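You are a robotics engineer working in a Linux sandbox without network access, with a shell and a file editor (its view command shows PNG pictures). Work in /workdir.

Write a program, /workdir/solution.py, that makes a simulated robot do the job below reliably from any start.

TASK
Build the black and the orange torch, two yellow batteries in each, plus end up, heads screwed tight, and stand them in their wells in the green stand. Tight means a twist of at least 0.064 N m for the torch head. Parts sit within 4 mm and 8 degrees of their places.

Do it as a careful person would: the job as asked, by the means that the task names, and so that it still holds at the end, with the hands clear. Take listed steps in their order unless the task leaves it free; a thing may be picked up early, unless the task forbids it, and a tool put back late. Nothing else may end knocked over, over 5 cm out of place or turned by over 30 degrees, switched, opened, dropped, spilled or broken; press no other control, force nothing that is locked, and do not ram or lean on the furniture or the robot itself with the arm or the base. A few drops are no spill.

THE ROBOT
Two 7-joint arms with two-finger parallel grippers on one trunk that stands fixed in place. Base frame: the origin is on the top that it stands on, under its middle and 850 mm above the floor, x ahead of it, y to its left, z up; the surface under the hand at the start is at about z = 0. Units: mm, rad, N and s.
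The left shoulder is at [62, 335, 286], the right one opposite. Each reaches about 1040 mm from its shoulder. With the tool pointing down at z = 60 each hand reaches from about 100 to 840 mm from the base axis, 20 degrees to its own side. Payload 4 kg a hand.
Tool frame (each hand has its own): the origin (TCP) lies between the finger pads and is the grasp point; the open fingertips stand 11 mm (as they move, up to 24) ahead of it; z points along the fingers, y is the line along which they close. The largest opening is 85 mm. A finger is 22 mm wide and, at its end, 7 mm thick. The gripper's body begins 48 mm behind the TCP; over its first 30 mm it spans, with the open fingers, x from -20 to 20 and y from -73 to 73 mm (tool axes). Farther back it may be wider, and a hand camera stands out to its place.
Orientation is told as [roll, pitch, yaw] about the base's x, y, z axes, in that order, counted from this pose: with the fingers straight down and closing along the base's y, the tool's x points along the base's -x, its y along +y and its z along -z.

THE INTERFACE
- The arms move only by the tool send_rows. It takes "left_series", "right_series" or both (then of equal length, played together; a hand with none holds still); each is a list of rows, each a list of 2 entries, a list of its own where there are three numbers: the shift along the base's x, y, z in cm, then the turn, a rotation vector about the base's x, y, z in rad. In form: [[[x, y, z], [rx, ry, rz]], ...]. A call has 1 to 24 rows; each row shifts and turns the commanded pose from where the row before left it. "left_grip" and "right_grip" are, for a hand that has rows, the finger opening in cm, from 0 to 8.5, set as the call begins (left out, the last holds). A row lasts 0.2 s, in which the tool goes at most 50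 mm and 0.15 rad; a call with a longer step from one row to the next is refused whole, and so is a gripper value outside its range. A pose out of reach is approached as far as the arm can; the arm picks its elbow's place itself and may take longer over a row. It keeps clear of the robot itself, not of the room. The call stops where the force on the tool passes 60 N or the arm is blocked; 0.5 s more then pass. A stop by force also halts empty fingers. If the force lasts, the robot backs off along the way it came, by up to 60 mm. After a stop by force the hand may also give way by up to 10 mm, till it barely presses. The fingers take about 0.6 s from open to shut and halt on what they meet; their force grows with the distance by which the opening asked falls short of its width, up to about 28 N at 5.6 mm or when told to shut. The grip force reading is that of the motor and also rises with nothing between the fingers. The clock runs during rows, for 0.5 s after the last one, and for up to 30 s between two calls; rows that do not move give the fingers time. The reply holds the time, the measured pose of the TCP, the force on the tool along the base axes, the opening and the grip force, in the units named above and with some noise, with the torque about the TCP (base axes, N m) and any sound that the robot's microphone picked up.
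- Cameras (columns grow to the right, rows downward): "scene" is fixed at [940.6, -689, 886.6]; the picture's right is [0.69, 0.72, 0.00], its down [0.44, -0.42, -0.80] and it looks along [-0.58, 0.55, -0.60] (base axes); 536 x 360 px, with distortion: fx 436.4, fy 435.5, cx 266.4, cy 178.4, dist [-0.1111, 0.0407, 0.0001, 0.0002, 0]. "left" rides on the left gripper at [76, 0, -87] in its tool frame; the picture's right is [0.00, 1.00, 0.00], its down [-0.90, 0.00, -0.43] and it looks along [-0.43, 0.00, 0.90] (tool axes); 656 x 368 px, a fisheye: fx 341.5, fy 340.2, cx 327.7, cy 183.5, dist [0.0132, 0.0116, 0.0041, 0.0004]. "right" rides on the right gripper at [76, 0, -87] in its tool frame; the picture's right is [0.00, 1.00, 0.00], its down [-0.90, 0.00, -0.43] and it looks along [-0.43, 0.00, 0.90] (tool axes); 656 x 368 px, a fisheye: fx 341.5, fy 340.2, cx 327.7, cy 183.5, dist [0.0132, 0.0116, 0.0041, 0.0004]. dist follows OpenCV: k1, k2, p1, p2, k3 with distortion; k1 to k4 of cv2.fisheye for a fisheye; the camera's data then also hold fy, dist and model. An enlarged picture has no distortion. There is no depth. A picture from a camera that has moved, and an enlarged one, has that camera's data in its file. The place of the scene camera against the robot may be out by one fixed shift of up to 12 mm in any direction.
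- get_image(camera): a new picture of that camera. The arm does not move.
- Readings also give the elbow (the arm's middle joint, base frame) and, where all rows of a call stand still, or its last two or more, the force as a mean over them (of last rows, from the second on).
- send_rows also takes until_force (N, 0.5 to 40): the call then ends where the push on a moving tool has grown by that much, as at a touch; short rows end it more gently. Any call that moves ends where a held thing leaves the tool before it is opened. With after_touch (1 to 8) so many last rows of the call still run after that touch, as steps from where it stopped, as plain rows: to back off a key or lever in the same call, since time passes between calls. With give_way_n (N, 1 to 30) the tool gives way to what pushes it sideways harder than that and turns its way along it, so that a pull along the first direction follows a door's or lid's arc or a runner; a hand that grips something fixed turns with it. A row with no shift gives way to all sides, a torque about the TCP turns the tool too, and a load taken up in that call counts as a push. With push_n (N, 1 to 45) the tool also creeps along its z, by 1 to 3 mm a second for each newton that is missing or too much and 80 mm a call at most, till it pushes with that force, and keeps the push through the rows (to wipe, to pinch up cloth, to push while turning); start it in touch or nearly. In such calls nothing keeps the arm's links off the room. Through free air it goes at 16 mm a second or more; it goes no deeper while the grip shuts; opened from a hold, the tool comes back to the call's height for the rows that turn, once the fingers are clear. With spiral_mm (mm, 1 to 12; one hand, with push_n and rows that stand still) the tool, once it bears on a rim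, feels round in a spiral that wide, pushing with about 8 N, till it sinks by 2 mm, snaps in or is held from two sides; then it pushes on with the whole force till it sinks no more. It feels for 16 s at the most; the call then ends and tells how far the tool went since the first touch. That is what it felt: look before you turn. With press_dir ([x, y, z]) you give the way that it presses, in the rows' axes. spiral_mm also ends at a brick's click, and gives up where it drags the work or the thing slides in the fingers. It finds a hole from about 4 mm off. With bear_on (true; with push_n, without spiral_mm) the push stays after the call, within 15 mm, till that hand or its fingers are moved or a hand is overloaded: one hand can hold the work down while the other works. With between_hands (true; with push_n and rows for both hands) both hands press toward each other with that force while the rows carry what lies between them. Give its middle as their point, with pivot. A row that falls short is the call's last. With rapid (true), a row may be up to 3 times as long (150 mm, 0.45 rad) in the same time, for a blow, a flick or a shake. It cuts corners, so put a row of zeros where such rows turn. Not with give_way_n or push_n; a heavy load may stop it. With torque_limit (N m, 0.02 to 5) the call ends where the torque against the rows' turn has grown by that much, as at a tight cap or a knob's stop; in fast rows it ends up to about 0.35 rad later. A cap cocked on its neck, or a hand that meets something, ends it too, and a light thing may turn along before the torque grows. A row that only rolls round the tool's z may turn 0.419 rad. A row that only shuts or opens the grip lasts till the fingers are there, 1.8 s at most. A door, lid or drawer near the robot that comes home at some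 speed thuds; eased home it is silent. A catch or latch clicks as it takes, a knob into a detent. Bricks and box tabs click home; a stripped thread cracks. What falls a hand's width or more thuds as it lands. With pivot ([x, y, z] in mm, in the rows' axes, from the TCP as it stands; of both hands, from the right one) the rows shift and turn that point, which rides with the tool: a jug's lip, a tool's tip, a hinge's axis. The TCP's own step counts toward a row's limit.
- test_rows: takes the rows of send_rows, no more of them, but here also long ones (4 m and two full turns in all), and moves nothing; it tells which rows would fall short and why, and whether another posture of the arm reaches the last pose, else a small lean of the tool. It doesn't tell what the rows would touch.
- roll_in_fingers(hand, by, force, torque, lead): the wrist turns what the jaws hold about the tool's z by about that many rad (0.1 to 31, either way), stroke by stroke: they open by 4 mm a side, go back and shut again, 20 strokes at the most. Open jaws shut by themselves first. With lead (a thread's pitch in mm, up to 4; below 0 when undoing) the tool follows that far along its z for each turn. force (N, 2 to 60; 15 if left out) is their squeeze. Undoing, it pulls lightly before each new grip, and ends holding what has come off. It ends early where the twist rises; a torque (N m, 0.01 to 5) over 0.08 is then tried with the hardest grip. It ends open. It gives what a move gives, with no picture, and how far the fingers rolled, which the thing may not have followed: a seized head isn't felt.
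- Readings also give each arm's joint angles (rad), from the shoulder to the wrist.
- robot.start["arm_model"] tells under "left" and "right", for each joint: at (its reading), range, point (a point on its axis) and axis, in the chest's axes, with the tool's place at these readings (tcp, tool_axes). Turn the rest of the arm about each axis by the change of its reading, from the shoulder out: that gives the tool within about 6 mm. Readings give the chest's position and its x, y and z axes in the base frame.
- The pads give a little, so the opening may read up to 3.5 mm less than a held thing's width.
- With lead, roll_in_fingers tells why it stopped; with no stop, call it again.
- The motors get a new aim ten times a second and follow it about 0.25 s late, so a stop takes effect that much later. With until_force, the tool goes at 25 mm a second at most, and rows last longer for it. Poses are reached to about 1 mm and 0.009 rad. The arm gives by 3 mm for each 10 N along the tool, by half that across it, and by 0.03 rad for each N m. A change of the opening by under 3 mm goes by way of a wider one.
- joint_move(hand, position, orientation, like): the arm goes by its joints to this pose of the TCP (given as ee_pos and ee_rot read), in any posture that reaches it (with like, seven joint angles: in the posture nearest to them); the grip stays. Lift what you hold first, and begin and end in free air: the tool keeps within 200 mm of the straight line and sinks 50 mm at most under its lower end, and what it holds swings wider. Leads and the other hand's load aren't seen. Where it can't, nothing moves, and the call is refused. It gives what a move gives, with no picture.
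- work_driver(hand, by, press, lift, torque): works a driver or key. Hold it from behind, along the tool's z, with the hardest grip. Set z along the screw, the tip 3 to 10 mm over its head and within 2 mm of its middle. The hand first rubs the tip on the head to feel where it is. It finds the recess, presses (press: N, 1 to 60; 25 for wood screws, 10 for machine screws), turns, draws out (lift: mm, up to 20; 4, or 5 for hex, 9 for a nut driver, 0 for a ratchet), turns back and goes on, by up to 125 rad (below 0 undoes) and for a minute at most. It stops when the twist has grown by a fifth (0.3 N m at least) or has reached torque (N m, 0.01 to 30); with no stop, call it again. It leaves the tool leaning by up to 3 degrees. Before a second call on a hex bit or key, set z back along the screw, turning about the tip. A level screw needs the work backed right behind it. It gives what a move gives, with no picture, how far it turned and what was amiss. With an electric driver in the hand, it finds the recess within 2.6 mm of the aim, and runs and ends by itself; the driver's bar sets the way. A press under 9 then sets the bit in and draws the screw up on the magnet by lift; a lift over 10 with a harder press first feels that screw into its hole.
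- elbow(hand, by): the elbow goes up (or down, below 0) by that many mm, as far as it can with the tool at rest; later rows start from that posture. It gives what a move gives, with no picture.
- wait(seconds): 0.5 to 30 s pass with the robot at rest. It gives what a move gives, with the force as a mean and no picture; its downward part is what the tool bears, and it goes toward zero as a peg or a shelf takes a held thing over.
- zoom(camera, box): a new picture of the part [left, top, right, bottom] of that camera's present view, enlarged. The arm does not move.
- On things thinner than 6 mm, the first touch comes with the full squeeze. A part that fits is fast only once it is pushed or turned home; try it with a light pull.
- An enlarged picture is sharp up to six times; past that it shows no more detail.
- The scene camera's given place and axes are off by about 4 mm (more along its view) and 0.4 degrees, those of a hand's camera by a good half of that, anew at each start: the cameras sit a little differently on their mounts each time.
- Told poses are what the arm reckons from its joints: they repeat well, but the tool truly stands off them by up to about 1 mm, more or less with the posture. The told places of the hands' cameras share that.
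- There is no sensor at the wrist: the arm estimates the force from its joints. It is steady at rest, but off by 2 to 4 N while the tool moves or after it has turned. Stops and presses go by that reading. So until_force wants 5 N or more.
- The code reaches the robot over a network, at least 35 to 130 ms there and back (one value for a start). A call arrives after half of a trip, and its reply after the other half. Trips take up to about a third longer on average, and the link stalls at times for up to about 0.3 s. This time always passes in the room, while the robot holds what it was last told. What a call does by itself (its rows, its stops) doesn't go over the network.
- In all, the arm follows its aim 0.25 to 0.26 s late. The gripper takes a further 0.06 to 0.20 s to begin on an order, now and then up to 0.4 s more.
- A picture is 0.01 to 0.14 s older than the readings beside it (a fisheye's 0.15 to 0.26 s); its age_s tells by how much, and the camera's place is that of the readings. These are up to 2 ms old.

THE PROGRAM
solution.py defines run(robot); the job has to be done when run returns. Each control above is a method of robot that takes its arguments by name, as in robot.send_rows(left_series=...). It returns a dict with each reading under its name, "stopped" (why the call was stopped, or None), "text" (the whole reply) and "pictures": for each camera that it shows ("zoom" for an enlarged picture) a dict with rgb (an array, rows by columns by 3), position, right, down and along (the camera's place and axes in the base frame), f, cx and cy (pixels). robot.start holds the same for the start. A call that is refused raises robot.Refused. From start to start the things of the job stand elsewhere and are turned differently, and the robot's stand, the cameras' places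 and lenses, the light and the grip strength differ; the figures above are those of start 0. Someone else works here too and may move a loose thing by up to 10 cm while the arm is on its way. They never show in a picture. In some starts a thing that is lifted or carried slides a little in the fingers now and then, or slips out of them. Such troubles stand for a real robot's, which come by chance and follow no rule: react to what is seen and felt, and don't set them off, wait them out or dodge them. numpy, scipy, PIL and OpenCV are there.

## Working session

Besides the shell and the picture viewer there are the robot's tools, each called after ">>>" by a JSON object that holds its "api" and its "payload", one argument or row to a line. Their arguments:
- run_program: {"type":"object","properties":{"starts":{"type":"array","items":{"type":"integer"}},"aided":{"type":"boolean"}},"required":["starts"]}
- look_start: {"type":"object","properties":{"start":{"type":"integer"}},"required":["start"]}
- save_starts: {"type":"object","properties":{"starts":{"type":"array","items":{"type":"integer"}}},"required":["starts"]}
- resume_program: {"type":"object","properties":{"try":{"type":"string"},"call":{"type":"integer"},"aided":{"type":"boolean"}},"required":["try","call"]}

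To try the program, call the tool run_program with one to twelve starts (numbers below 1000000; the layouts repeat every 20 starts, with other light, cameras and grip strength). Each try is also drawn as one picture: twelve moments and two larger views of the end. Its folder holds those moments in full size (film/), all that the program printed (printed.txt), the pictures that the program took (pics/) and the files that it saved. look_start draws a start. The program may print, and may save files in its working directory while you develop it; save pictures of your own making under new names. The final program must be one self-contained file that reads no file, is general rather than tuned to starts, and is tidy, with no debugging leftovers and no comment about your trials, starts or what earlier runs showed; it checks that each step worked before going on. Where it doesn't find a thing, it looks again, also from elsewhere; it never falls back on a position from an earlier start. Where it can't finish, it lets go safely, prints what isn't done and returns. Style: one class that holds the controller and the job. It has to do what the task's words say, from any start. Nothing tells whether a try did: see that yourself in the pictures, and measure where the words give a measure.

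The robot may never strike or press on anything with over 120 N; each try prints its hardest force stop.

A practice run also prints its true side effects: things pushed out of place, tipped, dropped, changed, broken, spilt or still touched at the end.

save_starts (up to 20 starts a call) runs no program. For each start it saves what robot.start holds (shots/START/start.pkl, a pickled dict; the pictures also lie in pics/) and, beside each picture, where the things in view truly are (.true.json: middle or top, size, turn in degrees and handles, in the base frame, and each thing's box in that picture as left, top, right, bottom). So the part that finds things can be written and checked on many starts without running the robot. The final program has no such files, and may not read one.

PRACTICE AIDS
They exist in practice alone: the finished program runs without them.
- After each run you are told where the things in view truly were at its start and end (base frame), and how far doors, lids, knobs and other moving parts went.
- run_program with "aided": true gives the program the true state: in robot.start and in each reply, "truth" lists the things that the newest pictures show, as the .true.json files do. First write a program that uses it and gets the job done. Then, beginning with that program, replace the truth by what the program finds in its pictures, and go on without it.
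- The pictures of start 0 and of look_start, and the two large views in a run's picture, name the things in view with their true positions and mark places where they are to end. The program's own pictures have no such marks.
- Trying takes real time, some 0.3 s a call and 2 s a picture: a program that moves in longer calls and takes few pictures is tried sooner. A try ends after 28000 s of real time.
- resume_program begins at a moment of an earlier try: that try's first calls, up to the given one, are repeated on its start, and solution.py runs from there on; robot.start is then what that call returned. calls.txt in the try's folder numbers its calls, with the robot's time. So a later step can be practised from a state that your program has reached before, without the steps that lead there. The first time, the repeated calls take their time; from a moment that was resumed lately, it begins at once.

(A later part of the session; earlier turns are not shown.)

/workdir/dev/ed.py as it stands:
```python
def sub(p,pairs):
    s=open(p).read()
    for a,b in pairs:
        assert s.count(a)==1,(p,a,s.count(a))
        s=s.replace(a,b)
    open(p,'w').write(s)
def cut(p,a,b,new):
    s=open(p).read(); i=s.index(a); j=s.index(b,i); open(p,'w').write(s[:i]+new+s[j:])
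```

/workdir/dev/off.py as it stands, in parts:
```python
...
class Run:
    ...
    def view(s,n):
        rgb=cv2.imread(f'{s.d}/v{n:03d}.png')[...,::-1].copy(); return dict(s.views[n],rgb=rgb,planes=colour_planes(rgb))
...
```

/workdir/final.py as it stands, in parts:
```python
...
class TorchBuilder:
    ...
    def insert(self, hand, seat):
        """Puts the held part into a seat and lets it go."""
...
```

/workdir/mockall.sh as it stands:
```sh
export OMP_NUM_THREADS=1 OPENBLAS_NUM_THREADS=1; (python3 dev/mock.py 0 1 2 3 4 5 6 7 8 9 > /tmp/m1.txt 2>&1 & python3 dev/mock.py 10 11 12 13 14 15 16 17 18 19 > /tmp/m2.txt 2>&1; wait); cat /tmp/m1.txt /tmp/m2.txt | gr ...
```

```bash
cd /workdir && diff -r src_bak7 src; awk 'length>120{print FILENAME": "FNR}' final.py
```

```text
diff -r src_bak7/a_head.py src/a_head.py
55c55
<         ('side', 16.4, -45.0, paint, fall, -138.0), ('end', 16.3, -142.0, paint, fall)]
---
>         ('side', 16.4, -45.0, paint, border, -138.0), ('end', 16.3, -142.0, paint, border)]
86a87,88
>     (-300, 815, 22, 45, 0, 0, 0, 70),       # post holder
>     (177, 879, 2, 52, 0.14, 22, 0, 21),     # parts dish
diff -r src_bak7/b_vision.py src/b_vision.py
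67a68,74
> def unslotted(view, point):
>     """The view, with planes for a rough match in which the bench's dark slots round a point are filled in."""
>     size = 2 * int(3 * pixels_per_mm(view, point)) + 1
>     disc = cv2.getStructuringElement(cv2.MORPH_ELLIPSE, (size, size))
>     return dict(view, rough=[cv2.morphologyEx(view['planes'][LIGHT], cv2.MORPH_CLOSE, disc), *view['planes'][1:]])
> 
> 
142c149
<     planes = {row[3]: cv2.GaussianBlur(view['planes'][row[3]], (0, 0), 0.7 * width) for row in outline}
---
>     planes = {row[3]: cv2.GaussianBlur(view.get('rough', view['planes'])[row[3]], (0, 0), 0.7 * width) for row in outline}
304,306c311,314
<     top is None while its place is not known; it is then sought from `near` on. key is the direction of a
<     barrel's switch, sunk how deep the part sits in something, turned how far a head has been screwed on, and
<     missed where a close look did not show the part. vain_axes are the tool's axes in grasps that came to nothing.
---
>     top is None while its place is not known; it is then sought from `near` on, until a close look shows it. key is
>     the direction of a barrel's switch, sunk how deep the part sits in something, turned how far a head has been
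>     screwed on, and missed where a close look did not show the part. vain_axes are the tool's axes in grasps that
>     came to nothing.
374a383,388
>     def propped(self, rise):
>         """This lying part with one end on its floor and the other that much off it: the top, or below 0 the foot."""
>         axis = unit(across(self.axis, UP) + rise / self.length * UP)
>         middle = self.middle * [1, 1, 0] + (self.floor + self.mean_radius + abs(rise) / 2) * UP
>         return replace(self, top=middle + axis * self.length / 2, axis=axis)
> 
376c390,393
<         self.near, self.top, self.sunk, self.turned = self.middle if near is None else near, None, 0.0, 0.0
---
>         """Forgets the part's place, to seek it from near on or else from where it last surely was."""
>         if near is not None or self.near is None:
>             self.near = self.middle if near is None else near
>         self.top, self.sunk, self.turned = None, 0.0, 0.0
diff -r src_bak7/d_find.py src/d_find.py
148c148,149
<         view = self.close_up(camera, spot, span + 0.7 * max(part.length for part in candidates) + 15)
---
>         longest = max(part.length for part in candidates)
>         view = self.close_up(camera, spot, span + 0.7 * longest + 15)
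153c154
<         for axes, enough in (([UP], 0.74), ([-UP], 0.8), (around(UP, 48), 1.0)):
---
>         for axes, enough in (([UP], 0.74), ([-UP], 0.8), (around(UP, 96 if longest > 100 else 48), 1.0)):
171,172c172,173
<         """Whether a part could rest as it is: flat on the bench or a plate, or leaning on the furniture."""
<         if part.lying and abs(part.axis[2]) > 0.1:
---
>         """Whether a part could rest as it is: about flat on the bench or a plate, or leaning on the furniture."""
>         if part.lying and abs(part.axis[2]) * part.length > 17:
185a187,188
>         if lying and part.colour == 'black':
>             view = unslotted(view, spot)
187,189c190,193
<         if lying:
<             return self.fit_fallen(view, replace(part, top=top, axis=axis), 5, 0.15)
<         return fit_standing(view, outline, top, axis, 5, doubt=3)
---
>         if not lying:
>             return fit_standing(view, outline, top, axis, 5, doubt=3)
>         pose = replace(part, top=top, axis=axis)
>         return max((self.fit_fallen(view, way, 7, 0.15) for way in (pose, pose.reversed)), key=lambda way: way.score)
192,194c196,208
<         """Fits a lying part about as it is told or, where that is clearly better, as leaning on the furniture."""
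<         found = fit_lying(view, part.outline, part.top, part.axis, part.length, span, sweep)
<         if 0.25 < found.share < 0.8 and box_gaps(part.spheres(), self.boxes[self.boxes[:, 7] > 10]) < 25:
---
>         """Fits a lying part about as it is told or, where that is clearly better, with one end on something."""
>         def lying(pose):
>             return fit_lying(view, part.outline, pose.top, pose.axis, part.length, span, sweep)
> 
>         def may_be(other):
>             pose = replace(part, top=other.top, axis=other.axis)
>             return other.share > max(found.share + 0.07, 0.6) and pose.lying and self.may_rest(pose)
> 
>         found = lying(part)
>         if not 0.2 < found.share < 0.8:
>             return found
>         others = [lying(part.propped(rise)) for rise in (-12, -6, 6, 12)]
>         if box_gaps(part.spheres(), self.boxes[self.boxes[:, 7] > 10]) < 25:
196,199c210,211
<             pose = replace(part, top=leaning.top, axis=leaning.axis)
<             if leaning.share > max(found.share + 0.12, 0.7) and pose.lying and self.may_rest(pose):
<                 return leaning
<         return found
---
>             others += [leaning] * int(leaning.share > max(found.share + 0.12, 0.7))
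>         return max(filter(may_be, others), key=lambda other: other.score, default=found)
209a222,223
>         if part.lying and part.colour == 'black':
>             view = unslotted(view, part.middle)
221a236
>         part.near = None
243d257
<         dropped_at = part.near if part.top is None else None
246c260
<             part.lose(dropped_at)
---
>             part.lose()
final.py: 375
```

```bash
cd /workdir && cat mk.sh && awk 'length>120 {print FILENAME": "FNR": "length}' src/*.py && wc -l src/*.py && grep -n "GaussianBlur(view.get" -B12 -A22 src/b_vision.py
```

```text
cat src/a_head.py src/b_vision.py src/c_control.py src/d_find.py src/e_job.py > core.py
cat core.py src/f_run.py > final.py
src/b_vision.py: 149: 122
   226 src/a_head.py
   449 src/b_vision.py
   460 src/c_control.py
   303 src/d_find.py
   516 src/e_job.py
     4 src/f_run.py
  1958 total
137-    normal = unit(project(view, points + 0.1 * tangent) - pixels)[:, ::-1] * [1, -1]
138-    normal *= np.sign(dot(normal, project(view, points + 0.1 * out) - pixels))[:, None]
139-    shown = inside(view, pixels) & ~hidden(view, points)
140-    return points[shown], pixels[shown], normal[shown], plane[shown], sign[shown]
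141-
142-
143-def match(view, outline, guesses, blur):
144-    """Tries guesses (top, axis, shifts) of an outline's place. Returns the best one's score, top and axis.
145-
146-    Each point counts for it where it lies on an edge that is blur (mm) wide, and against it where not.
147-    """
148-    width = max(1.0, blur * pixels_per_mm(view, guesses[0][0]))
149:    planes = {row[3]: cv2.GaussianBlur(view.get('rough', view['planes'])[row[3]], (0, 0), 0.7 * width) for row in outline}
150-    best = -np.inf, guesses[0][0], guesses[0][1]
151-    for top, axis, shifts in guesses:
152-        points, _, normal, plane, sign = contour_in(view, outline, top, axis)
153-        if len(points) < 20:
154-            continue
155-        pixels, step = project(view, points[:, None] + shifts), width * normal[:, None]
156-        slope = sample_planes(planes, plane, pixels + step) - sample_planes(planes, plane, pixels - step)
157-        slope = np.where(sign[:, None] == 0, np.abs(slope), slope * sign[:, None])
158-        scores = np.sum(np.tanh(slope / 0.15) - 0.3, axis=0)
159-        if scores.max() > best[0]:
160-            best = scores.max(), top + shifts[np.argmax(scores)], axis
161-    return best
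162-
163-
164-def edge_points(view, outline, top, axis, reach):
165-    """The strongest edge within reach (mm) of each contour point: points, normals, edge pixels, strengths."""
166-    points, pixels, normal, plane, sign = contour_in(view, [row for row in outline if row[0] != 'hint'], top, axis)
167-    width = max(3.0, reach * pixels_per_mm(view, top))
168-    steps = np.arange(-width - 1.5, width + 1.51, 0.5)
169-    values = sample_planes(view['planes'], plane, pixels[:, None] + steps[None, :, None] * normal[:, None])
170-    slope = values[:, 6:] - values[:, :-6]
171-    slope = np.where(sign[:, None] == 0, np.abs(slope), slope * sign[:, None])
```

```bash
cd /workdir && sh mk.sh; diff final_027.py final.py
```

```text
55c55
<         ('side', 16.4, -45.0, paint, fall, -138.0), ('end', 16.3, -142.0, paint, fall)]
---
>         ('side', 16.4, -45.0, paint, border, -138.0), ('end', 16.3, -142.0, paint, border)]
86a87,88
>     (-300, 815, 22, 45, 0, 0, 0, 70),       # post holder
>     (177, 879, 2, 52, 0.14, 22, 0, 21),     # parts dish
291a294,300
> def unslotted(view, point):
>     """The view, with planes for a rough match in which the bench's dark slots round a point are filled in."""
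>     size = 2 * int(3 * pixels_per_mm(view, point)) + 1
>     disc = cv2.getStructuringElement(cv2.MORPH_ELLIPSE, (size, size))
>     return dict(view, rough=[cv2.morphologyEx(view['planes'][LIGHT], cv2.MORPH_CLOSE, disc), *view['planes'][1:]])
> 
> 
366c375
<     planes = {row[3]: cv2.GaussianBlur(view['planes'][row[3]], (0, 0), 0.7 * width) for row in outline}
---
>     planes = {row[3]: cv2.GaussianBlur(view.get('rough', view['planes'])[row[3]], (0, 0), 0.7 * width) for row in outline}
528,530c537,540
<     top is None while its place is not known; it is then sought from `near` on. key is the direction of a
<     barrel's switch, sunk how deep the part sits in something, turned how far a head has been screwed on, and
<     missed where a close look did not show the part. vain_axes are the tool's axes in grasps that came to nothing.
---
>     top is None while its place is not known; it is then sought from `near` on, until a close look shows it. key is
>     the direction of a barrel's switch, sunk how deep the part sits in something, turned how far a head has been
>     screwed on, and missed where a close look did not show the part. vain_axes are the tool's axes in grasps that
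>     came to nothing.
598a609,614
>     def propped(self, rise):
>         """This lying part with one end on its floor and the other that much off it: the top, or below 0 the foot."""
>         axis = unit(across(self.axis, UP) + rise / self.length * UP)
>         middle = self.middle * [1, 1, 0] + (self.floor + self.mean_radius + abs(rise) / 2) * UP
>         return replace(self, top=middle + axis * self.length / 2, axis=axis)
> 
600c616,619
<         self.near, self.top, self.sunk, self.turned = self.middle if near is None else near, None, 0.0, 0.0
---
>         """Forgets the part's place, to seek it from near on or else from where it last surely was."""
>         if near is not None or self.near is None:
>             self.near = self.middle if near is None else near
>         self.top, self.sunk, self.turned = None, 0.0, 0.0
1264c1283,1284
<         view = self.close_up(camera, spot, span + 0.7 * max(part.length for part in candidates) + 15)
---
>         longest = max(part.length for part in candidates)
>         view = self.close_up(camera, spot, span + 0.7 * longest + 15)
1269c1289
<         for axes, enough in (([UP], 0.74), ([-UP], 0.8), (around(UP, 48), 1.0)):
---
>         for axes, enough in (([UP], 0.74), ([-UP], 0.8), (around(UP, 96 if longest > 100 else 48), 1.0)):
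1287,1288c1307,1308
<         """Whether a part could rest as it is: flat on the bench or a plate, or leaning on the furniture."""
<         if part.lying and abs(part.axis[2]) > 0.1:
---
>         """Whether a part could rest as it is: about flat on the bench or a plate, or leaning on the furniture."""
>         if part.lying and abs(part.axis[2]) * part.length > 17:
1301a1322,1323
>         if lying and part.colour == 'black':
>             view = unslotted(view, spot)
1303,1305c1325,1328
<         if lying:
<             return self.fit_fallen(view, replace(part, top=top, axis=axis), 5, 0.15)
<         return fit_standing(view, outline, top, axis, 5, doubt=3)
---
>         if not lying:
>             return fit_standing(view, outline, top, axis, 5, doubt=3)
>         pose = replace(part, top=top, axis=axis)
>         return max((self.fit_fallen(view, way, 7, 0.15) for way in (pose, pose.reversed)), key=lambda way: way.score)
1308,1310c1331,1343
<         """Fits a lying part about as it is told or, where that is clearly better, as leaning on the furniture."""
<         found = fit_lying(view, part.outline, part.top, part.axis, part.length, span, sweep)
<         if 0.25 < found.share < 0.8 and box_gaps(part.spheres(), self.boxes[self.boxes[:, 7] > 10]) < 25:
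---
>         """Fits a lying part about as it is told or, where that is clearly better, with one end on something."""
>         def lying(pose):
>             return fit_lying(view, part.outline, pose.top, pose.axis, part.length, span, sweep)
> 
>         def may_be(other):
>             pose = replace(part, top=other.top, axis=other.axis)
>             return other.share > max(found.share + 0.07, 0.6) and pose.lying and self.may_rest(pose)
> 
>         found = lying(part)
>         if not 0.2 < found.share < 0.8:
>             return found
>         others = [lying(part.propped(rise)) for rise in (-12, -6, 6, 12)]
>         if box_gaps(part.spheres(), self.boxes[self.boxes[:, 7] > 10]) < 25:
1312,1315c1345,1346
<             pose = replace(part, top=leaning.top, axis=leaning.axis)
<             if leaning.share > max(found.share + 0.12, 0.7) and pose.lying and self.may_rest(pose):
<                 return leaning
<         return found
---
>             others += [leaning] * int(leaning.share > max(found.share + 0.12, 0.7))
>         return max(filter(may_be, others), key=lambda other: other.score, default=found)
1325a1357,1358
>         if part.lying and part.colour == 'black':
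>             view = unslotted(view, part.middle)
1337a1371
>         part.near = None
1359d1392
<         dropped_at = part.near if part.top is None else None
1362c1395
<             part.lose(dropped_at)
---
>             part.lose()
```

```bash
cd /workdir && python3 - <<'E'
import sys
sys.path.insert(0,'dev')
from ed import sub
sub('src/b_vision.py',[("""    planes = {row[3]: cv2.GaussianBlur(view.get('rough', view['planes'])[row[3]], (0, 0), 0.7 * width) for row in outline}
""","""    rough = view.get('rough', view['planes'])
    planes = {row[3]: cv2.GaussianBlur(rough[row[3]], (0, 0), 0.7 * width) for row in outline}
""")])
E
sh mk.sh && awk 'length>120' final.py; python3 -m pyflakes final.py 2>&1 | head; sed -n 1,700p final.py
```

```text
python3.13: No module named pyflakes
"""Builds the black and the orange torch and stands them in their wells.

Each torch is built in the bench's slotted tube, which keeps the barrel from turning while the head is screwed on.
All parts are round, and are measured by laying their outlines on the edges in the hand cameras' pictures.
Lengths are in mm, angles in rad, and places in the base frame unless told otherwise.
"""
from dataclasses import dataclass, field, replace

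import cv2
import numpy as np
from scipy.optimize import least_squares
from scipy.spatial.transform import Rotation, Slerp

UP = np.array([0.0, 0.0, 1.0])
TOOL_DOWN = np.diag([-1.0, 1.0, -1.0])
HANDS = ('left', 'right')
OTHER = {'left': 'right', 'right': 'left'}
SIDE = {'left': 1.0, 'right': -1.0}
STILL = [[0.0, 0.0, 0.0], [0.0, 0.0, 0.0]]
ROLL_LIMIT = 2.6
TWIST = 0.2                                     # N m, with which the heads are tightened

# Radius and length of the parts, and how far the fingers reach down them.
SIZES = {'battery': (13.0, 50.0), 'barrel': (16.5, 122.0), 'head': (21.3, 30.0), 'torch': (21.3, 142.0)}
FINGER_REACH = 23.0
SWITCH_LEVEL = 67.0                             # from a barrel's foot up to its switch

# Colour planes in which edges are sought.
LIGHT, YELLOW, ORANGE = range(3)

# Outlines, from the middle of the top face. A row is (kind, radius, level, plane, sign). 'side' is the pair of
# flanks, down to a further level; 'end' the silhouette of an end; 'band' a line round the wall; 'ring' a circle on
# an end face, or as deep in a recess as told, with the radius of its mouth; 'near' a ring's half toward the camera;
# and 'hint' such a half of the tube round the part, which helps to find it but not to measure it. The sign tells
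# whether the plane rises or falls outward (for a band: toward the foot); 0 is either.
OUTLINES = {
    'yellow battery': [('ring', 12.55, -1.0, LIGHT, -1), ('side', 12.9, -10.0, YELLOW, -1, -46.0),
                       ('band', 12.7, -8.4, YELLOW, 1), ('band', 12.7, -48.4, YELLOW, -1),
                       ('ring', 12.5, -49.5, LIGHT, 0)],
    'black well': [('ring', 19.4, 0.0, LIGHT, -1), ('ring', 27.0, 0.0, LIGHT, 1)],
    'orange well': [('ring', 19.3, 0.0, ORANGE, 1), ('ring', 27.0, 0.0, ORANGE, -1)],
    'tube': [('ring', 17.35, 0.0, LIGHT, 1), ('end', 20.7, 0.0, LIGHT, -1)],
}
for name, paint, fall, border in (('black', LIGHT, 1, 0), ('orange', ORANGE, -1, -1)):
    OUTLINES[name + ' rim'] = [('ring', 14.05, 0.0, LIGHT, 1), ('end', 16.35, -1.1, paint, fall),
                               ('hint', 17.35, -14.0, LIGHT, 1)]
    OUTLINES[name + ' barrel'] = OUTLINES[name + ' rim'][:2] + [
        ('side', 16.4, -4.0, paint, fall, -118.0), ('end', 16.3, -122.0, paint, fall)]
    OUTLINES[name + ' lens'] = [('near', 18.7, -0.1, paint, -fall), ('ring', 18.75, -1.2, paint, -fall, 1.0, 18.7),
                                ('end', 21.2, 0.0, paint, border), ('side', 21.6, -8.0, paint, border, -24.0)]
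    OUTLINES[name + ' head'] = OUTLINES[name + ' lens'] + [
        ('end', 20.7, -30.0, paint, border), ('ring', 17.0, -30.0, LIGHT, 0),
        ('ring', 12.45, -19.6, LIGHT, 1, 10.4, 16.3), ('ring', 3.0, -25.9, LIGHT, -1, 4.0, 16.3)]
    OUTLINES[name + ' torch'] = OUTLINES[name + ' lens'] + [
        ('side', 16.4, -45.0, paint, border, -138.0), ('end', 16.3, -142.0, paint, border)]

# The bench's fixed furniture, from the middle of the green stand, with y from the orange well to the black one.
WELL_SPACING, WELL_TOP, WELL_DEPTH = 84.0, 40.0, 34.0
TUBE_MOUTH, TUBE_AXIS, TUBE_DEPTH = (-54.2, 490.8, 208.4), (0.07, -0.12, 0.99), 108.0
PROUD = 14.0                                    # by so much a barrel stands out of the tube
NEST = (-72.5, 403.0, 36.0)
# Boxes (x, y, half x, half y, turn, rounding, bottom, top) to keep clear of.
FURNITURE = np.array([
    (0, 0, 31, 77, 0, 0, 0, 40),            # green stand
    (-72, 450, 55, 110, 0, 0, 0, 36),       # fixture plate
    (-115, 471, 16, 38, 0.75, 0, 0, 75),    # its sensor
    (-64, 508, 12, 14, 0, 22, 0, 150),      # tube, with its leads
    (-56, 494, 2, 4, 0, 22, 0, 208),
    (-17, 226, 83, 44, -0.84, 0, 0, 27),    # second fixture
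    (-89, 244, 24, 12, -0.87, 0, 0, 41),
    (-24, 252, 7, 7, -0.84, 0, 0, 88),
    (31, 195, 7, 7, -0.84, 0, 0, 88),
    (176, 202, 48, 85, 0, 0, 0, 21),        # bulb fixture
    (178, 196, 36, 52, 0, 0, 0, 58),
    (137, 170, 26, 38, 0, 0, 0, 310),
    (87, 128, 23, 23, 0, 0, 0, 452),        # lamp post
    (87, 128, 31, 30, 0, 0, 0, 250),
    (105, -114, 37, 133, 0, 0, 0, 40),      # rack and its torches
    (105, -147, 0, 65, 0, 24, 0, 151),
    (-150, -44, 81, 58, 0, 0, 0, 15),       # tray and its batteries
    (-150, -47, 67, 44, 0, 0, 0, 55),
    (-35, -194, 22, 86, 0, 0, 0, 40),       # spare bulbs
    (-180, -194, 52, 66, 0, 0, 0, 55),      # battery tester
    (-150, -440, 65, 55, 0, 0, 0, 70),      # meters and supply
    (110, -380, 75, 80, 0, 0, 0, 80),
    (20, 1010, 100, 120, 0, 0, 0, 150),
    (-300, 815, 22, 45, 0, 0, 0, 70),       # post holder
    (177, 879, 2, 52, 0.14, 22, 0, 21),     # parts dish
    (-160, 560, 35, 290, 0, 0, 0, 1),       # cables
    (55, 385, 25, 20, 0, 0, 0, 1),
], float)

# The robot's own mast and arm mounts, as such boxes in the base frame.
MAST = np.array([(0, 0, 0, 0, 0, 51, 0, 42), (0, 0, 28, 28, 0, 11, 42, 62), (0, 0, 0, 0, 0, 30, 62, 86),
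                 (-16, 0, 90, 26, 0, 0, 86, 115), (-5, 0, 25, 20, 0, 0, 86, 250), (-45, 0, 30, 20, 0, 0, 86, 480),
                 (-95, 0, 40, 20, 0, 0, 86, 900)], float)
MOUNTS = np.array([(60, 330, 0, 0, 0, 50, 0, 330), (60, -330, 0, 0, 0, 50, 0, 330)], float)

# Spheres that cover an arm's links: the shares of wrist, elbow and shoulder in the centre, and the radius.
ARM = np.array([(0.85, 0.15, 0, 62), (0.68, 0.32, 0, 62), (0.51, 0.49, 0, 64), (0.34, 0.66, 0, 68), (0.17, 0.83, 0, 72),
                (0, 1, 0, 76), (0, 0.82, 0.18, 74), (0, 0.64, 0.36, 72), (0, 0.46, 0.54, 72)])


# Geometry

def norm(v):
    return np.linalg.norm(v, axis=-1)


def unit(v):
    v = np.asarray(v, float)
    return v / (norm(v)[..., None] + 1e-12)


def dot(a, b):
    return np.sum(a * b, axis=-1)


def aside(v, axis):
    """The part of v that is square to axis."""
    return v - axis * dot(v, axis)[..., None]


def across(v, axis):
    return unit(aside(v, axis))


def turn(vector):
    return Rotation.from_rotvec(vector).as_matrix()


def frame(z, x):
    """The axes (as columns) with this z, and x as near to the given one as may be."""
    z = unit(z)
    x = across(np.asarray(x, float), z)
    return np.stack(np.broadcast_arrays(x, np.cross(z, x), z), axis=-1)


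def square_to(axis):
    """Two unit vectors that are square to axis and to each other; the second is level."""
    return frame(axis, UP if abs(axis[2]) < 0.95 else [1.0, 0.0, 0.0]).T[:2]


def around(axis, count):
    """So many unit vectors, evenly spread round an axis."""
    angles = np.arange(count) * 2 * np.pi / count
    return np.column_stack([np.cos(angles), np.sin(angles)]) @ square_to(axis)


def angle(a, b):
    return np.arccos(np.clip(dot(unit(a), unit(b)), -1, 1))


def angle_about(axis, a, b):
    """The angle by which a must turn about axis to point toward b."""
    a, b = aside(a, axis), aside(b, axis)
    return np.arctan2(dot(np.cross(a, b), axis), dot(a, b))


def swing(a, b):
    """The least rotation that takes direction a to direction b."""
    return turn(unit(np.cross(a, b)) * angle(a, b))


def grid(*spans, step):
    """All shifts on a grid that reaches as far as each of these vectors, both ways."""
    shifts = np.zeros((1, 3))
    for span in spans:
        count = int(norm(span) / step)
        shifts = (shifts[:, None] + np.outer(np.arange(-count, count + 1) * step, unit(span))).reshape(-1, 3)
    return shifts


def fingertip(opening):
    """How far ahead of the TCP the fingertips stand at this opening."""
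    return np.interp(opening, [0, 26, 45, 65, 85], [24.5, 24.0, 22.0, 18.0, 11.0])


def hand_spheres(opening):
    """Spheres (x, y, z, radius), in the tool frame, that cover the hand."""
    half, tip = opening / 2, fingertip(opening)
    finger = [(x, half + 4, tip - 4, 4.5) for x in (-7, 7)]
    finger += [(x, half + 6.5, tip - z, 7) for x in (-5, 5) for z in (13, 24, 35)]
    finger += [(x, half + 17, tip - 52, 12) for x in (-6, 6)]
    finger += [(0, half / 2 + 33, -52, 18), (0, half / 5 + 47, -72, 18), (0, 18, -75, 27)]
    body = [(0, 0, -112, 40), (-38, 0, -90, 21), (-38, 0, -112, 21), (81, 0, -96, 24), (55, 0, -112, 16),
            (60, 24, -155, 30), (60, -24, -155, 30)] + [(0, 0, z, 46) for z in (-155, -195, -235, -275)]
    return np.array(finger + [(x, -y, z, r) for x, y, z, r in finger] + body + [(0, 0, -310, 58)], float)


def placed(spheres, position, axes):
    """Spheres of the tool frame, at tool poses (..., 3) and (..., 3, 3)."""
    centres = position[..., None, :] + spheres[:, :3] @ np.swapaxes(axes, -1, -2)
    return np.concatenate([centres, np.broadcast_to(spheres[:, 3:], centres.shape[:-1] + (1,))], axis=-1)


def beyond(*offsets):
    """The distance to a box from a point that lies so far beyond it along each of its axes; below 0 inside."""
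    return np.sqrt(np.sum(np.maximum(offsets, 0) ** 2, axis=0)) + np.minimum(np.max(offsets, axis=0), 0)


def beside_boxes(points, boxes):
    """How far each point is from each box, seen from above: (..., boxes)."""
    dx, dy = points[..., 0, None] - boxes[:, 0], points[..., 1, None] - boxes[:, 1]
    cos, sin = np.cos(boxes[:, 4]), np.sin(boxes[:, 4])
    return beyond(np.abs(cos * dx + sin * dy) - boxes[:, 2], np.abs(cos * dy - sin * dx) - boxes[:, 3]) - boxes[:, 5]


def box_distances(points, boxes):
    """How far each point is from the nearest of the boxes."""
    levels = points[..., 2, None]
    return beyond(beside_boxes(points, boxes), np.maximum(levels - boxes[:, 7], boxes[:, 6] - levels)).min(axis=-1)


def box_gaps(spheres, boxes):
    """For each set of spheres (..., n, 4) the least gap to the boxes."""
    return (box_distances(spheres, boxes) - spheres[..., 3]).min(axis=-1)


def sphere_gaps(spheres, others):
    """For each set of spheres (..., n, 4) the least gap to the other spheres (m, 4)."""
    a, b = spheres[..., :3], others[:, :3]
    gaps = np.sqrt(np.maximum(dot(a, a)[..., None] - 2 * a @ b.T + dot(b, b), 0)) - others[:, 3]
    return (gaps.min(axis=-1) - spheres[..., 3]).min(axis=-1)


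# Vision. A view is a picture with its camera's lens, place ('eye') and axes.

def project(view, points):
    """The pixels (..., 2) at which a view shows points."""
    x, y, z = np.moveaxis((points - view['eye']) @ view['axes'], -1, 0)
    k = view.get('dist')
    if view.get('model') == 'fisheye':
        r = np.hypot(x, y) + 1e-9
        t = np.minimum(np.arctan2(r, z), 1.5)
        scale = t * (1 + k[0] * t ** 2 + k[1] * t ** 4 + k[2] * t ** 6 + k[3] * t ** 8) / r
    else:
        scale = 1 / np.maximum(z, 1.0)
        if k is not None:
            r2 = np.minimum((x * x + y * y) * scale ** 2, 2.0)
            scale = scale * (1 + k[0] * r2 + k[1] * r2 ** 2)
    return np.stack([view['cx'] + view['f'] * x * scale, view['cy'] + view.get('fy', view['f']) * y * scale], -1)


def pixels_per_mm(view, point):
    return view['f'] / norm(point - view['eye'])


def inside(view, pixels):
    rows, columns = view['rgb'].shape[:2]
    return np.all((pixels >= 2) & (pixels <= [columns - 3, rows - 3]), axis=-1)


def sample(image, pixels):
    """The image's values at pixels (n, m, 2)."""
    pixels = pixels.astype(np.float32)
    return cv2.remap(image, pixels[..., 0], pixels[..., 1], cv2.INTER_LINEAR, borderMode=cv2.BORDER_REPLICATE)


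def sample_planes(planes, plane, pixels):
    """The values at pixels (n, m, 2), each of the n rows in its own colour plane."""
    values = np.empty(pixels.shape[:2], np.float32)
    for index in np.unique(plane):
        values[plane == index] = sample(planes[index], pixels[plane == index])
    return values


def colour_planes(rgb):
    """Brightness, yellowness and orangeness of a picture."""
    red, green, blue = cv2.split(cv2.GaussianBlur(rgb.astype(np.float32), (0, 0), 1.0))
    return [0.5 * np.log((red + green + blue) / 3 + 12),
            (np.minimum(red, green) - blue) / (np.minimum(red, green) + blue + 30),
            (red - green) / (red + green + 30)]


def colour_map(view, height):
    """Where each colour shows on a level over the bench, on a 2 mm grid: the places, and a mask for each colour."""
    x, y = np.meshgrid(np.arange(-150.0, 800, 2), np.arange(-750.0, 800, 2), indexing='ij')
    places = np.dstack([x, y, np.full_like(x, height)])
    pixels = project(view, places)
    shown = inside(view, pixels)
    if not shown.any():
        return places, dict.fromkeys(('yellow', 'orange', 'green', 'black'), shown)
    rgb = sample(view['rgb'], pixels).astype(np.float32)
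    bench = rgb[shown]
    white = np.median(bench[bench.min(axis=1) >= np.percentile(bench.min(axis=1), 70)], axis=0) + 1
    hue, saturation, value = cv2.split(cv2.cvtColor(rgb / white, cv2.COLOR_RGB2HSV))
    vivid = shown & (saturation > 0.4) & (value > 0.15)
    return places, {'yellow': vivid & (hue > 33) & (hue < 58), 'orange': vivid & (hue > 8) & (hue <= 33),
                    'green': shown & (saturation > 0.22) & (value > 0.15) & (hue > 100) & (hue < 175),
                    'black': shown & (value < 0.45) & (saturation < 0.4)}


def unslotted(view, point):
    """The view, with planes for a rough match in which the bench's dark slots round a point are filled in."""
    size = 2 * int(3 * pixels_per_mm(view, point)) + 1
    disc = cv2.getStructuringElement(cv2.MORPH_ELLIPSE, (size, size))
    return dict(view, rough=[cv2.morphologyEx(view['planes'][LIGHT], cv2.MORPH_CLOSE, disc), *view['planes'][1:]])


def behind(eye, points, spheres):
    """Which points are hidden from eye by any of the spheres."""
    sight, centres = (points - eye)[..., None, :], spheres[:, :3] - eye
    nearest = sight * np.clip(dot(sight, centres) / dot(sight, sight), 0, 1)[..., None]
    return np.any(norm(nearest - centres) < spheres[:, 3], axis=-1)


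def hidden(view, points):
    """Which points the fingers of the camera's own hand, or the view's 'cover' of spheres, hide."""
    if 'tcp' not in view:
        return np.zeros(len(points), bool)
    half, tip = view['opening'] / 2, fingertip(view['opening'])
    eye, ends = (view['eye'] - view['tcp']) @ view['tool'], (points - view['tcp']) @ view['tool']
    lengths = np.minimum(np.linspace(50, 160, 40)[:, None], norm(ends - eye))
    x, y, z = np.moveaxis(eye + unit(ends - eye) * lengths[..., None], -1, 0)
    pad = (np.abs(x) < 12.5) & (np.abs(y) > half - 0.7) & (np.abs(y) < half + 15) & (z < tip + 1.5)
    link = (np.abs(x) < 21) & (np.abs(y) > half - 8 * (z < tip - 52)) & (np.abs(y) < 75) & (z < tip - 38)
    return np.any(pad | link, axis=0) | behind(view['eye'], points, view.get('cover', np.zeros((0, 4))))
< truncated lines 320-367 >
...own], plane[shown], sign[shown]


def match(view, outline, guesses, blur):
    """Tries guesses (top, axis, shifts) of an outline's place. Returns the best one's score, top and axis.

    Each point counts for it where it lies on an edge that is blur (mm) wide, and against it where not.
    """
    width = max(1.0, blur * pixels_per_mm(view, guesses[0][0]))
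    rough = view.get('rough', view['planes'])
    planes = {row[3]: cv2.GaussianBlur(rough[row[3]], (0, 0), 0.7 * width) for row in outline}
    best = -np.inf, guesses[0][0], guesses[0][1]
    for top, axis, shifts in guesses:
        points, _, normal, plane, sign = contour_in(view, outline, top, axis)
        if len(points) < 20:
            continue
        pixels, step = project(view, points[:, None] + shifts), width * normal[:, None]
        slope = sample_planes(planes, plane, pixels + step) - sample_planes(planes, plane, pixels - step)
        slope = np.where(sign[:, None] == 0, np.abs(slope), slope * sign[:, None])
        scores = np.sum(np.tanh(slope / 0.15) - 0.3, axis=0)
        if scores.max() > best[0]:
            best = scores.max(), top + shifts[np.argmax(scores)], axis
    return best


def edge_points(view, outline, top, axis, reach):
    """The strongest edge within reach (mm) of each contour point: points, normals, edge pixels, strengths."""
    points, pixels, normal, plane, sign = contour_in(view, [row for row in outline if row[0] != 'hint'], top, axis)
    width = max(3.0, reach * pixels_per_mm(view, top))
    steps = np.arange(-width - 1.5, width + 1.51, 0.5)
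    values = sample_planes(view['planes'], plane, pixels[:, None] + steps[None, :, None] * normal[:, None])
    slope = values[:, 6:] - values[:, :-6]
    slope = np.where(sign[:, None] == 0, np.abs(slope), slope * sign[:, None])
    best = np.argmax(slope * (1 - 0.4 * (steps[3:-3] / width) ** 2), axis=1)
    return points, normal, pixels + steps[3:-3][best][:, None] * normal, slope[np.arange(len(points)), best]


def remounted(view, error):
    """The view with its camera shifted (mm) and turned (rad) in the tool frame."""
    tool = view['tool']
    return dict(view, eye=view['eye'] + tool @ error[:3], axes=turn(tool @ error[3:]) @ view['axes'])


MOUNT_SPREAD = np.array([3.0, 2.5, 4.5, 0.004, 0.004, 0.004])


@dataclass
class Fit:
    """Where an outline was found, the share of it that lies on edges, and so many points in all."""
    top: np.ndarray
    axis: np.ndarray
    share: float
    count: int
    mount: np.ndarray

    @property
    def score(self):
        return (self.share - 0.55) * self.count


def fit(views, outline, top, axis, shifts, turns, mount=False, reaches=(1.5, 0.8, 0.5)):
    """Fits an outline to the edges in views, from top and axis.

    The three shifts (mm) and two turns (rotation vectors) tell by about how much it may be off.
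    With mount, the camera's error of mounting is fitted too.
    """
    def unpack(x):
        seen = [remounted(view, x[5:] * MOUNT_SPREAD) for view in views] if mount else views
        return top + x[:3] @ shifts, turn(x[3:5] @ turns), seen

    def misses(x, matches):
        centre, rotation, seen = unpack(x)
        return np.concatenate([dot(project(view, centre + local @ rotation.T) - found, normal) / scale
                               for view, (local, normal, found, scale) in zip(seen, matches)])

    def cost(x, matches, spread):
        miss = misses(x, matches) / spread
        return np.concatenate([0.3 * np.sign(miss) * np.sqrt(np.log1p(miss ** 2)), x])

    x = np.zeros(11 if mount else 5)
    for reach in reaches:
        centre, rotation, seen = unpack(x)
        matches, count = [], 0
        for view in seen:
            points, normal, found, strength = edge_points(view, outline, centre, rotation @ axis, reach)
            good = strength > 0.025
            count += len(points)
            matches.append(((points[good] - centre) @ rotation, normal[good], found[good], pixels_per_mm(view, centre)))
        x = least_squares(cost, x, args=(matches, 0.3 * reach), x_scale='jac', max_nfev=25).x
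    centre, rotation, _ = unpack(x)
    tolerance = max(0.4, norm(views[0]['eye'] - centre) / 600)
    share = np.sum(np.abs(misses(x, matches)) < tolerance) / max(count, 40)
    return Fit(centre, rotation @ axis, share, count, x[5:] * MOUNT_SPREAD if mount else np.zeros(6))


def fit_standing(view, outline, top, axis, span, doubt=0.2):
    """Finds an outline of known level and axis within span (mm) of where it is expected.

    doubt tells by about how much its level may seem to be off.
    """
    plane, sight, start = square_to(axis), unit(top - view['eye']), top
    for reach, step in ((span, 1.2), (3.5, 0.35)):
        start = match(view, outline, [(start, axis, grid(*(reach * plane), step=step))], step)[1]
    found = fit([view], outline, start, axis, np.vstack([20 * plane, doubt * sight]), 0.002 * plane)
    sight = found.top - view['eye']
    return replace(found, top=found.top + sight * dot(top - found.top, axis) / dot(sight, axis))


def fit_lying(view, outline, top, axis, length, span, sweep):
    """Finds the outline of a lying part within span (mm) and sweep (rad) of where it is expected."""
    for reach, arc, step in ((span, sweep, 1.5), (3.0, 5 / length, 0.7)):
        middle, shifts = top - axis * length / 2, grid([reach, 0, 0], [0, reach, 0], step=step)
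        axes = turn(grid(arc * UP, step=3 * step / length)) @ axis
        _, top, axis = match(view, outline, [(middle + a * length / 2, a, shifts) for a in axes], step)
    return fit([view], outline, top, axis, np.diag([20, 20, 0.7]), np.array([0.3 * UP, 0.02 * np.cross(UP, axis)]))


def fit_leaning(view, outline, flat, radius, length):
    """Fits the outline of a part that has only one end on the bench, from a fit that took it to lie flat."""
    middle, side = flat.top - flat.axis * length / 2, unit(np.cross(UP, flat.axis))
    ray = (view['eye'] - middle) / (view['eye'] - middle)[2]
    axes = unit(flat.axis + grid(0.9 * ray, 13 / length * side, step=4 / length))
    levels = radius * norm(axes[:, :2]) + np.abs(axes[:, 2]) * length / 2
    tops = middle + np.outer(levels - middle[2], ray) + axes * length / 2
    shifts = grid(14 * np.cross(side, UP), 6 * side, step=1.5)
    _, top, axis = match(view, outline, [(top, axis, shifts) for top, axis in zip(tops, axes)], 1.5)
    return fit([view], outline, top, axis, np.diag([20, 20, 0.7]), np.array([0.3 * UP, 0.1 * side]),
               reaches=(2.5, 1.5, 0.8, 0.5))


def fit_mount(views, tops, outline, axis):
    """How a hand's camera is off on its mount, from views in which an outline of known level seemed to be at tops.

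    Returns the outline's fit, with that error.
    """
    def misses(x):
        seen = [(project(remounted(view, x[3:] * MOUNT_SPREAD), tops[0] + x[:3]) - project(view, top))
                / (0.2 * pixels_per_mm(view, top)) for view, top in zip(views, tops)]
        return np.concatenate(seen + [x[3:], [x[:3] @ axis / 0.3]])

    x = least_squares(misses, np.zeros(9), loss='soft_l1', f_scale=2).x
    plane, error = square_to(axis), x[3:] * MOUNT_SPREAD
    found = fit([remounted(view, error) for view in views], outline, tops[0] + x[:3], axis,
                np.vstack([20 * plane, 0.3 * axis]), 0.005 * plane, mount=True, reaches=(2.0, 1.2, 0.8, 0.5))
    return replace(found, mount=error + found.mount)


def find_tab(view, barrel):
    """The direction of the brass tab on a barrel's rim, which lies over its switch; None if it does not show."""
    if dot(unit(view['eye'] - barrel.top), barrel.axis) < 0.25:
        return None
    directions = around(barrel.axis, 360)
    points = barrel.top + np.array([14.3, 14.8, 15.3])[:, None, None] * directions
    plane = view['planes'][LIGHT] if barrel.colour == 'black' else -view['planes'][ORANGE]
    arcs = (np.arange(360)[:, None] + np.arange(-16, 17)) % 360
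    values = sample(plane, project(view, points)).min(axis=0)[arcs]
    heights = np.minimum(np.mean(values[:, 9:14] - values[:, :5], axis=1),
                         np.mean(values[:, -14:-9] - values[:, -5:], axis=1))
    heights[hidden(view, points[0])[arcs].mean(axis=1) > 0.2] = 0
    peak = np.argmax(heights)
    if heights[peak] < 0.05:
        return None
    profile = values[peak] - np.linspace(values[peak, :3].mean(), values[peak, -3:].mean(), 33)
    return unit(np.clip(profile / np.median(profile[10:-10]) - 0.3, 0, 0.4) @ directions[arcs[peak]])


# The things of the job

@dataclass(eq=False)
class Part:
    """A round part, told by the middle of its top face and the direction from its foot to its top.

    top is None while its place is not known; it is then sought from `near` on, until a close look shows it. key is
    the direction of a barrel's switch, sunk how deep the part sits in something, turned how far a head has been
    screwed on, and missed where a close look did not show the part. vain_axes are the tool's axes in grasps that
    came to nothing.
    """
    colour: str
    kind: str
    top: np.ndarray = None
    axis: np.ndarray = field(default_factory=UP.copy)
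    key: np.ndarray = None
    sunk: float = 0.0
    turned: float = 0.0
    near: np.ndarray = None
    missed: list = field(default_factory=list)
    vain_axes: list = field(default_factory=list)

    def __str__(self):
        return f'{self.colour} {self.kind}'

    @property
    def radius(self):
        return SIZES[self.kind][0]

    @property
    def least_radius(self):
        return SIZES['barrel' if self.kind == 'torch' else self.kind][0]

    @property
    def mean_radius(self):
        return (self.least_radius + self.radius) / 2

    @property
    def length(self):
        return SIZES[self.kind][1]

    @property
    def by_ends(self):
        """Whether this part, told in the tool frame, has its ends toward the fingers."""
        return abs(self.axis[1]) > 0.7

    @property
    def widths(self):
        """The least and the greatest width of this part, told in the tool frame, between the fingers."""
        return (self.length, self.length) if self.by_ends else (2 * self.least_radius, 2 * self.radius)

    @property
    def middle(self):
        return self.top - self.axis * self.length / 2

    @property
    def foot(self):
        return self.top - self.axis * self.length

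    @property
    def floor(self):
        """The level of the part's lowest point."""
        return max(min(self.top[2], self.foot[2]) - self.mean_radius * norm(self.axis[:2]), 0.0)

    @property
    def lying(self):
        return abs(self.axis[2]) < 0.7

    @property
    def outline(self):
        """What shows of the part: of one that sits in something, only its top."""
        shown = {'barrel': 'rim'}.get(self.kind, 'lens') if self.sunk else self.kind
        return OUTLINES[f'{self.colour} {shown}']

    @property
    def reversed(self):
        return replace(self, top=self.foot, axis=-self.axis)

    def propped(self, rise):
        """This lying part with one end on its floor and the other that much off it: the top, or below 0 the foot."""
        axis = unit(across(self.axis, UP) + rise / self.length * UP)
        middle = self.middle * [1, 1, 0] + (self.floor + self.mean_radius + abs(rise) / 2) * UP
        return replace(self, top=middle + axis * self.length / 2, axis=axis)

    def lose(self, near=None):
        """Forgets the part's place, to seek it from near on or else from where it last surely was."""
        if near is not None or self.near is None:
            self.near = self.middle if near is None else near
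        self.top, self.sunk, self.turned = None, 0.0, 0.0

    def spheres(self):
        first, last = self.radius * 0.7, self.length - self.radius * 0.7
        levels = np.linspace(first, max(first, last), int(1.5 * self.length / self.radius) + 1)
        return np.column_stack([self.top - np.outer(levels, self.axis), np.full(len(levels), self.radius * 1.1)])

    def carried(self, position, axes):
        """This part, which is told in the tool frame, in the base frame."""
        return replace(self, top=position + axes @ self.top, axis=axes @ self.axis,
                       key=None if self.key is None else axes @ self.key)

    def gripped(self, position, axes):
        """This part in the frame of a tool at this pose."""
        return self.carried(-axes.T @ position, axes.T)

    def tool_poses(self, top, axis, keys):
        """Tool poses that bring this part, told in the tool frame, to top and axis, turned toward each of keys."""
        key = square_to(self.axis)[0] if self.key is None else self.key
        axes = frame(axis, keys) @ frame(self.axis, key).T
        return top - axes @ self.top, axes


@dataclass
class Seat:
    """Where a part is to go: a mouth with its outline (None for the bare bench), and how deep the foot goes in.

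    In a firm seat the part comes to bear; in another it is let go as far down as the fingers can take it.
    key is the direction in which a barrel's switch has to point.
    """
    outline: str
    top: np.ndarray
    axis: np.ndarray
    depth: float
    firm: bool
    key: np.ndarray = None


@dataclass
class Grasp:
    """A tool pose about a part and the way out from it. From a direct one the part goes straight to its seat."""
    hand: str
    position: np.ndarray
    axes: np.ndarray
    way_out: np.ndarray
    opening: float
    direct: bool


class Trouble(Exception):
    """A step did not work."""


class Missing(Trouble):
    """A part is nowhere to be seen."""


class TorchBuilder:
    """The controller of both arms, and the job."""

    def __init__(self, robot):
        self.robot = robot
        self.state = robot.start
        self.held = dict.fromkeys(HANDS)        # the part in each hand
        self.hold = dict.fromkeys(HANDS)        # and how it sits there, in the tool frame
        self.taken_by = {}                      # the grasp by which it was picked up
        self.parked = set()
        self.parts = []
        self.vain_eyes = []                     # camera places from which a close look did not show its part
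        self.random = np.random.default_rng(0)
        self.boxes = MAST
        self.wells, self.tube, self.nest = {}, None, None
        self.shoulder, self.roll_sign, self.camera = {}, {}, {}
        for hand in HANDS:
            model = robot.start['arm_model'][hand]
            joints, tcp = np.array(model['point']), np.array(model['tcp'])
            self.shoulder[hand] = joints[0] * [1, 1, 0] + robot.start['chest position']
            self.links = norm(np.array([joints[3] - joints[1], joints[5] - joints[3], tcp - joints[5]]))
            self.roll_sign[hand] = np.sign(np.dot(model['axis'][6], tcp - joints[5]))
            view, tool = self.make_view('scene', robot.start['pictures'][hand]), self.axes(hand)
            self.camera[hand] = dict(view, eye=(view['eye'] - self.position(hand)) @ tool, axes=tool.T @ view['axes'])
```

```bash
cd /workdir && cp final.py solution.py && python3 -c "import ast;ast.parse(open('solution.py').read())" && (timeout 500 sh mockall.sh 2>&1 | tail -25)
```

```text
      1 0 (0, 0) sim 425 calls 196 cpu 5 10 ybat:l-0 ybat:l15 bhea:l-165 bhea:r-0 btor:r15 obar:r15 ybat:r15 ybat:l-0 ohea:l-0 otor:l-15
      1 1 (50, -100) sim 417 calls 192 cpu 4 10 ybat:l15 ybat:l-0 bhea:l-165 bhea:r-0 btor:r-0 obar:r-0 ybat:r15 ybat:l-0 ohea:l-0 otor:r-0
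      1 2 (50, -150) sim 421 calls 194 cpu 5 10 ybat:l-0 ybat:l-0 bhea:l-165 bhea:r0 btor:r-0 obar:r-0 ybat:r15 ybat:l-15 ohea:l-0 otor:r-0
      1 3 (0, 0) sim 405 calls 186 cpu 4 10 ybat:l15 ybat:l15 bhea:l-165 bhea:r-0 btor:r15 obar:r-15 ybat:r15 ybat:r30 ohea:r15 otor:r15
      1 4 (50, -50) sim 407 calls 188 cpu 4 10 ybat:l15 ybat:l-0 bhea:l-165 bhea:r0 btor:r15 obar:r15 ybat:r15 ybat:r15 ohea:r15 otor:r-15
      1 5 (0, 0) sim 414 calls 190 cpu 5 10 ybat:l15 ybat:l-0 bhea:l-165 bhea:r0 btor:r15 obar:l-0 ybat:l-0 ybat:l-15 ohea:l15 otor:l15
      1 6 (0, 0) sim 410 calls 189 cpu 4 10 ybat:l-0 ybat:l-0 bhea:l-165 bhea:r0 btor:r15 obar:r-15 ybat:r15 ybat:r30 ohea:r15 otor:r15
      1 7 (50, -100) sim 398 calls 185 cpu 5 10 ybat:l15 ybat:l-0 bhea:l-165 bhea:r-0 btor:r-0 obar:r45 ybat:r15 ybat:r15 ohea:r15 otor:r-0
      1 8 (0, 0) sim 408 calls 189 cpu 5 10 ybat:r-15 ybat:r-15 bhea:r-165 bhea:l0 btor:l-0 obar:l-0 ybat:l15 ybat:l15 ohea:l-0 otor:l-15
      1 9 (0, 100) sim 414 calls 191 cpu 5 10 ybat:l15 ybat:l-0 bhea:r-165 bhea:l0 btor:l-0 obar:l-0 ybat:l30 ybat:l-0 ohea:l15 otor:l-0
      1 10 (50, 50) sim 421 calls 194 cpu 5 10 ybat:l-0 ybat:r15 bhea:r-165 bhea:l0 btor:l0 obar:l-0 ybat:l15 ybat:l-0 ohea:l-0 otor:l15
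      1 11 (0, 0) sim 408 calls 188 cpu 4 10 ybat:l15 ybat:l15 bhea:l-165 bhea:r0 btor:r15 obar:r15 ybat:r-15 ybat:r15 ohea:r15 otor:r15
      1 12 (50, -50) sim 428 calls 196 cpu 4 10 ybat:l-0 ybat:l15 bhea:l-165 bhea:r0 btor:r15 obar:r15 ybat:r15 ybat:l-0 ohea:l-0 otor:l30
      1 13 (50, -50) sim 422 calls 196 cpu 5 10 ybat:r15 ybat:r15 bhea:r-165 bhea:l-0 btor:l-15 obar:l-0 ybat:l-0 ybat:l-0 ohea:l-0 otor:l30
      1 14 (0, -50) sim 407 calls 189 cpu 5 10 ybat:l15 ybat:l-0 bhea:l-165 bhea:r0 btor:r-0 obar:r-15 ybat:l-0 ybat:l-0 ohea:l-0 otor:l-15
      1 15 (50, 0) sim 401 calls 186 cpu 5 10 ybat:l-0 ybat:l-0 bhea:r-165 bhea:l0 btor:l0 obar:l-0 ybat:l-0 ybat:l15 ohea:l-0 otor:l-15
      1 16 (50, -100) sim 419 calls 192 cpu 5 10 ybat:l-0 ybat:l-0 bhea:l-165 bhea:r-0 btor:r0 obar:r15 ybat:r15 ybat:l-0 ohea:l-0 otor:r-0
      1 17 (50, -100) sim 410 calls 188 cpu 5 10 ybat:l15 ybat:l-0 bhea:l-165 bhea:r0 btor:r0 obar:r-0 ybat:r15 ybat:r15 ohea:l-0 otor:r-0
      1 18 (50, -50) sim 415 calls 193 cpu 5 10 ybat:l-0 ybat:l-0 bhea:l-165 bhea:r0 btor:r15 obar:r-15 ybat:r15 ybat:l-0 ohea:l-0 otor:l30
      1 19 (0, 0) sim 410 calls 188 cpu 4 10 ybat:l-0 ybat:l-0 bhea:l-165 bhea:r-0 btor:r15 obar:r30 ybat:r15 ybat:r30 ohea:r15 otor:r15
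```

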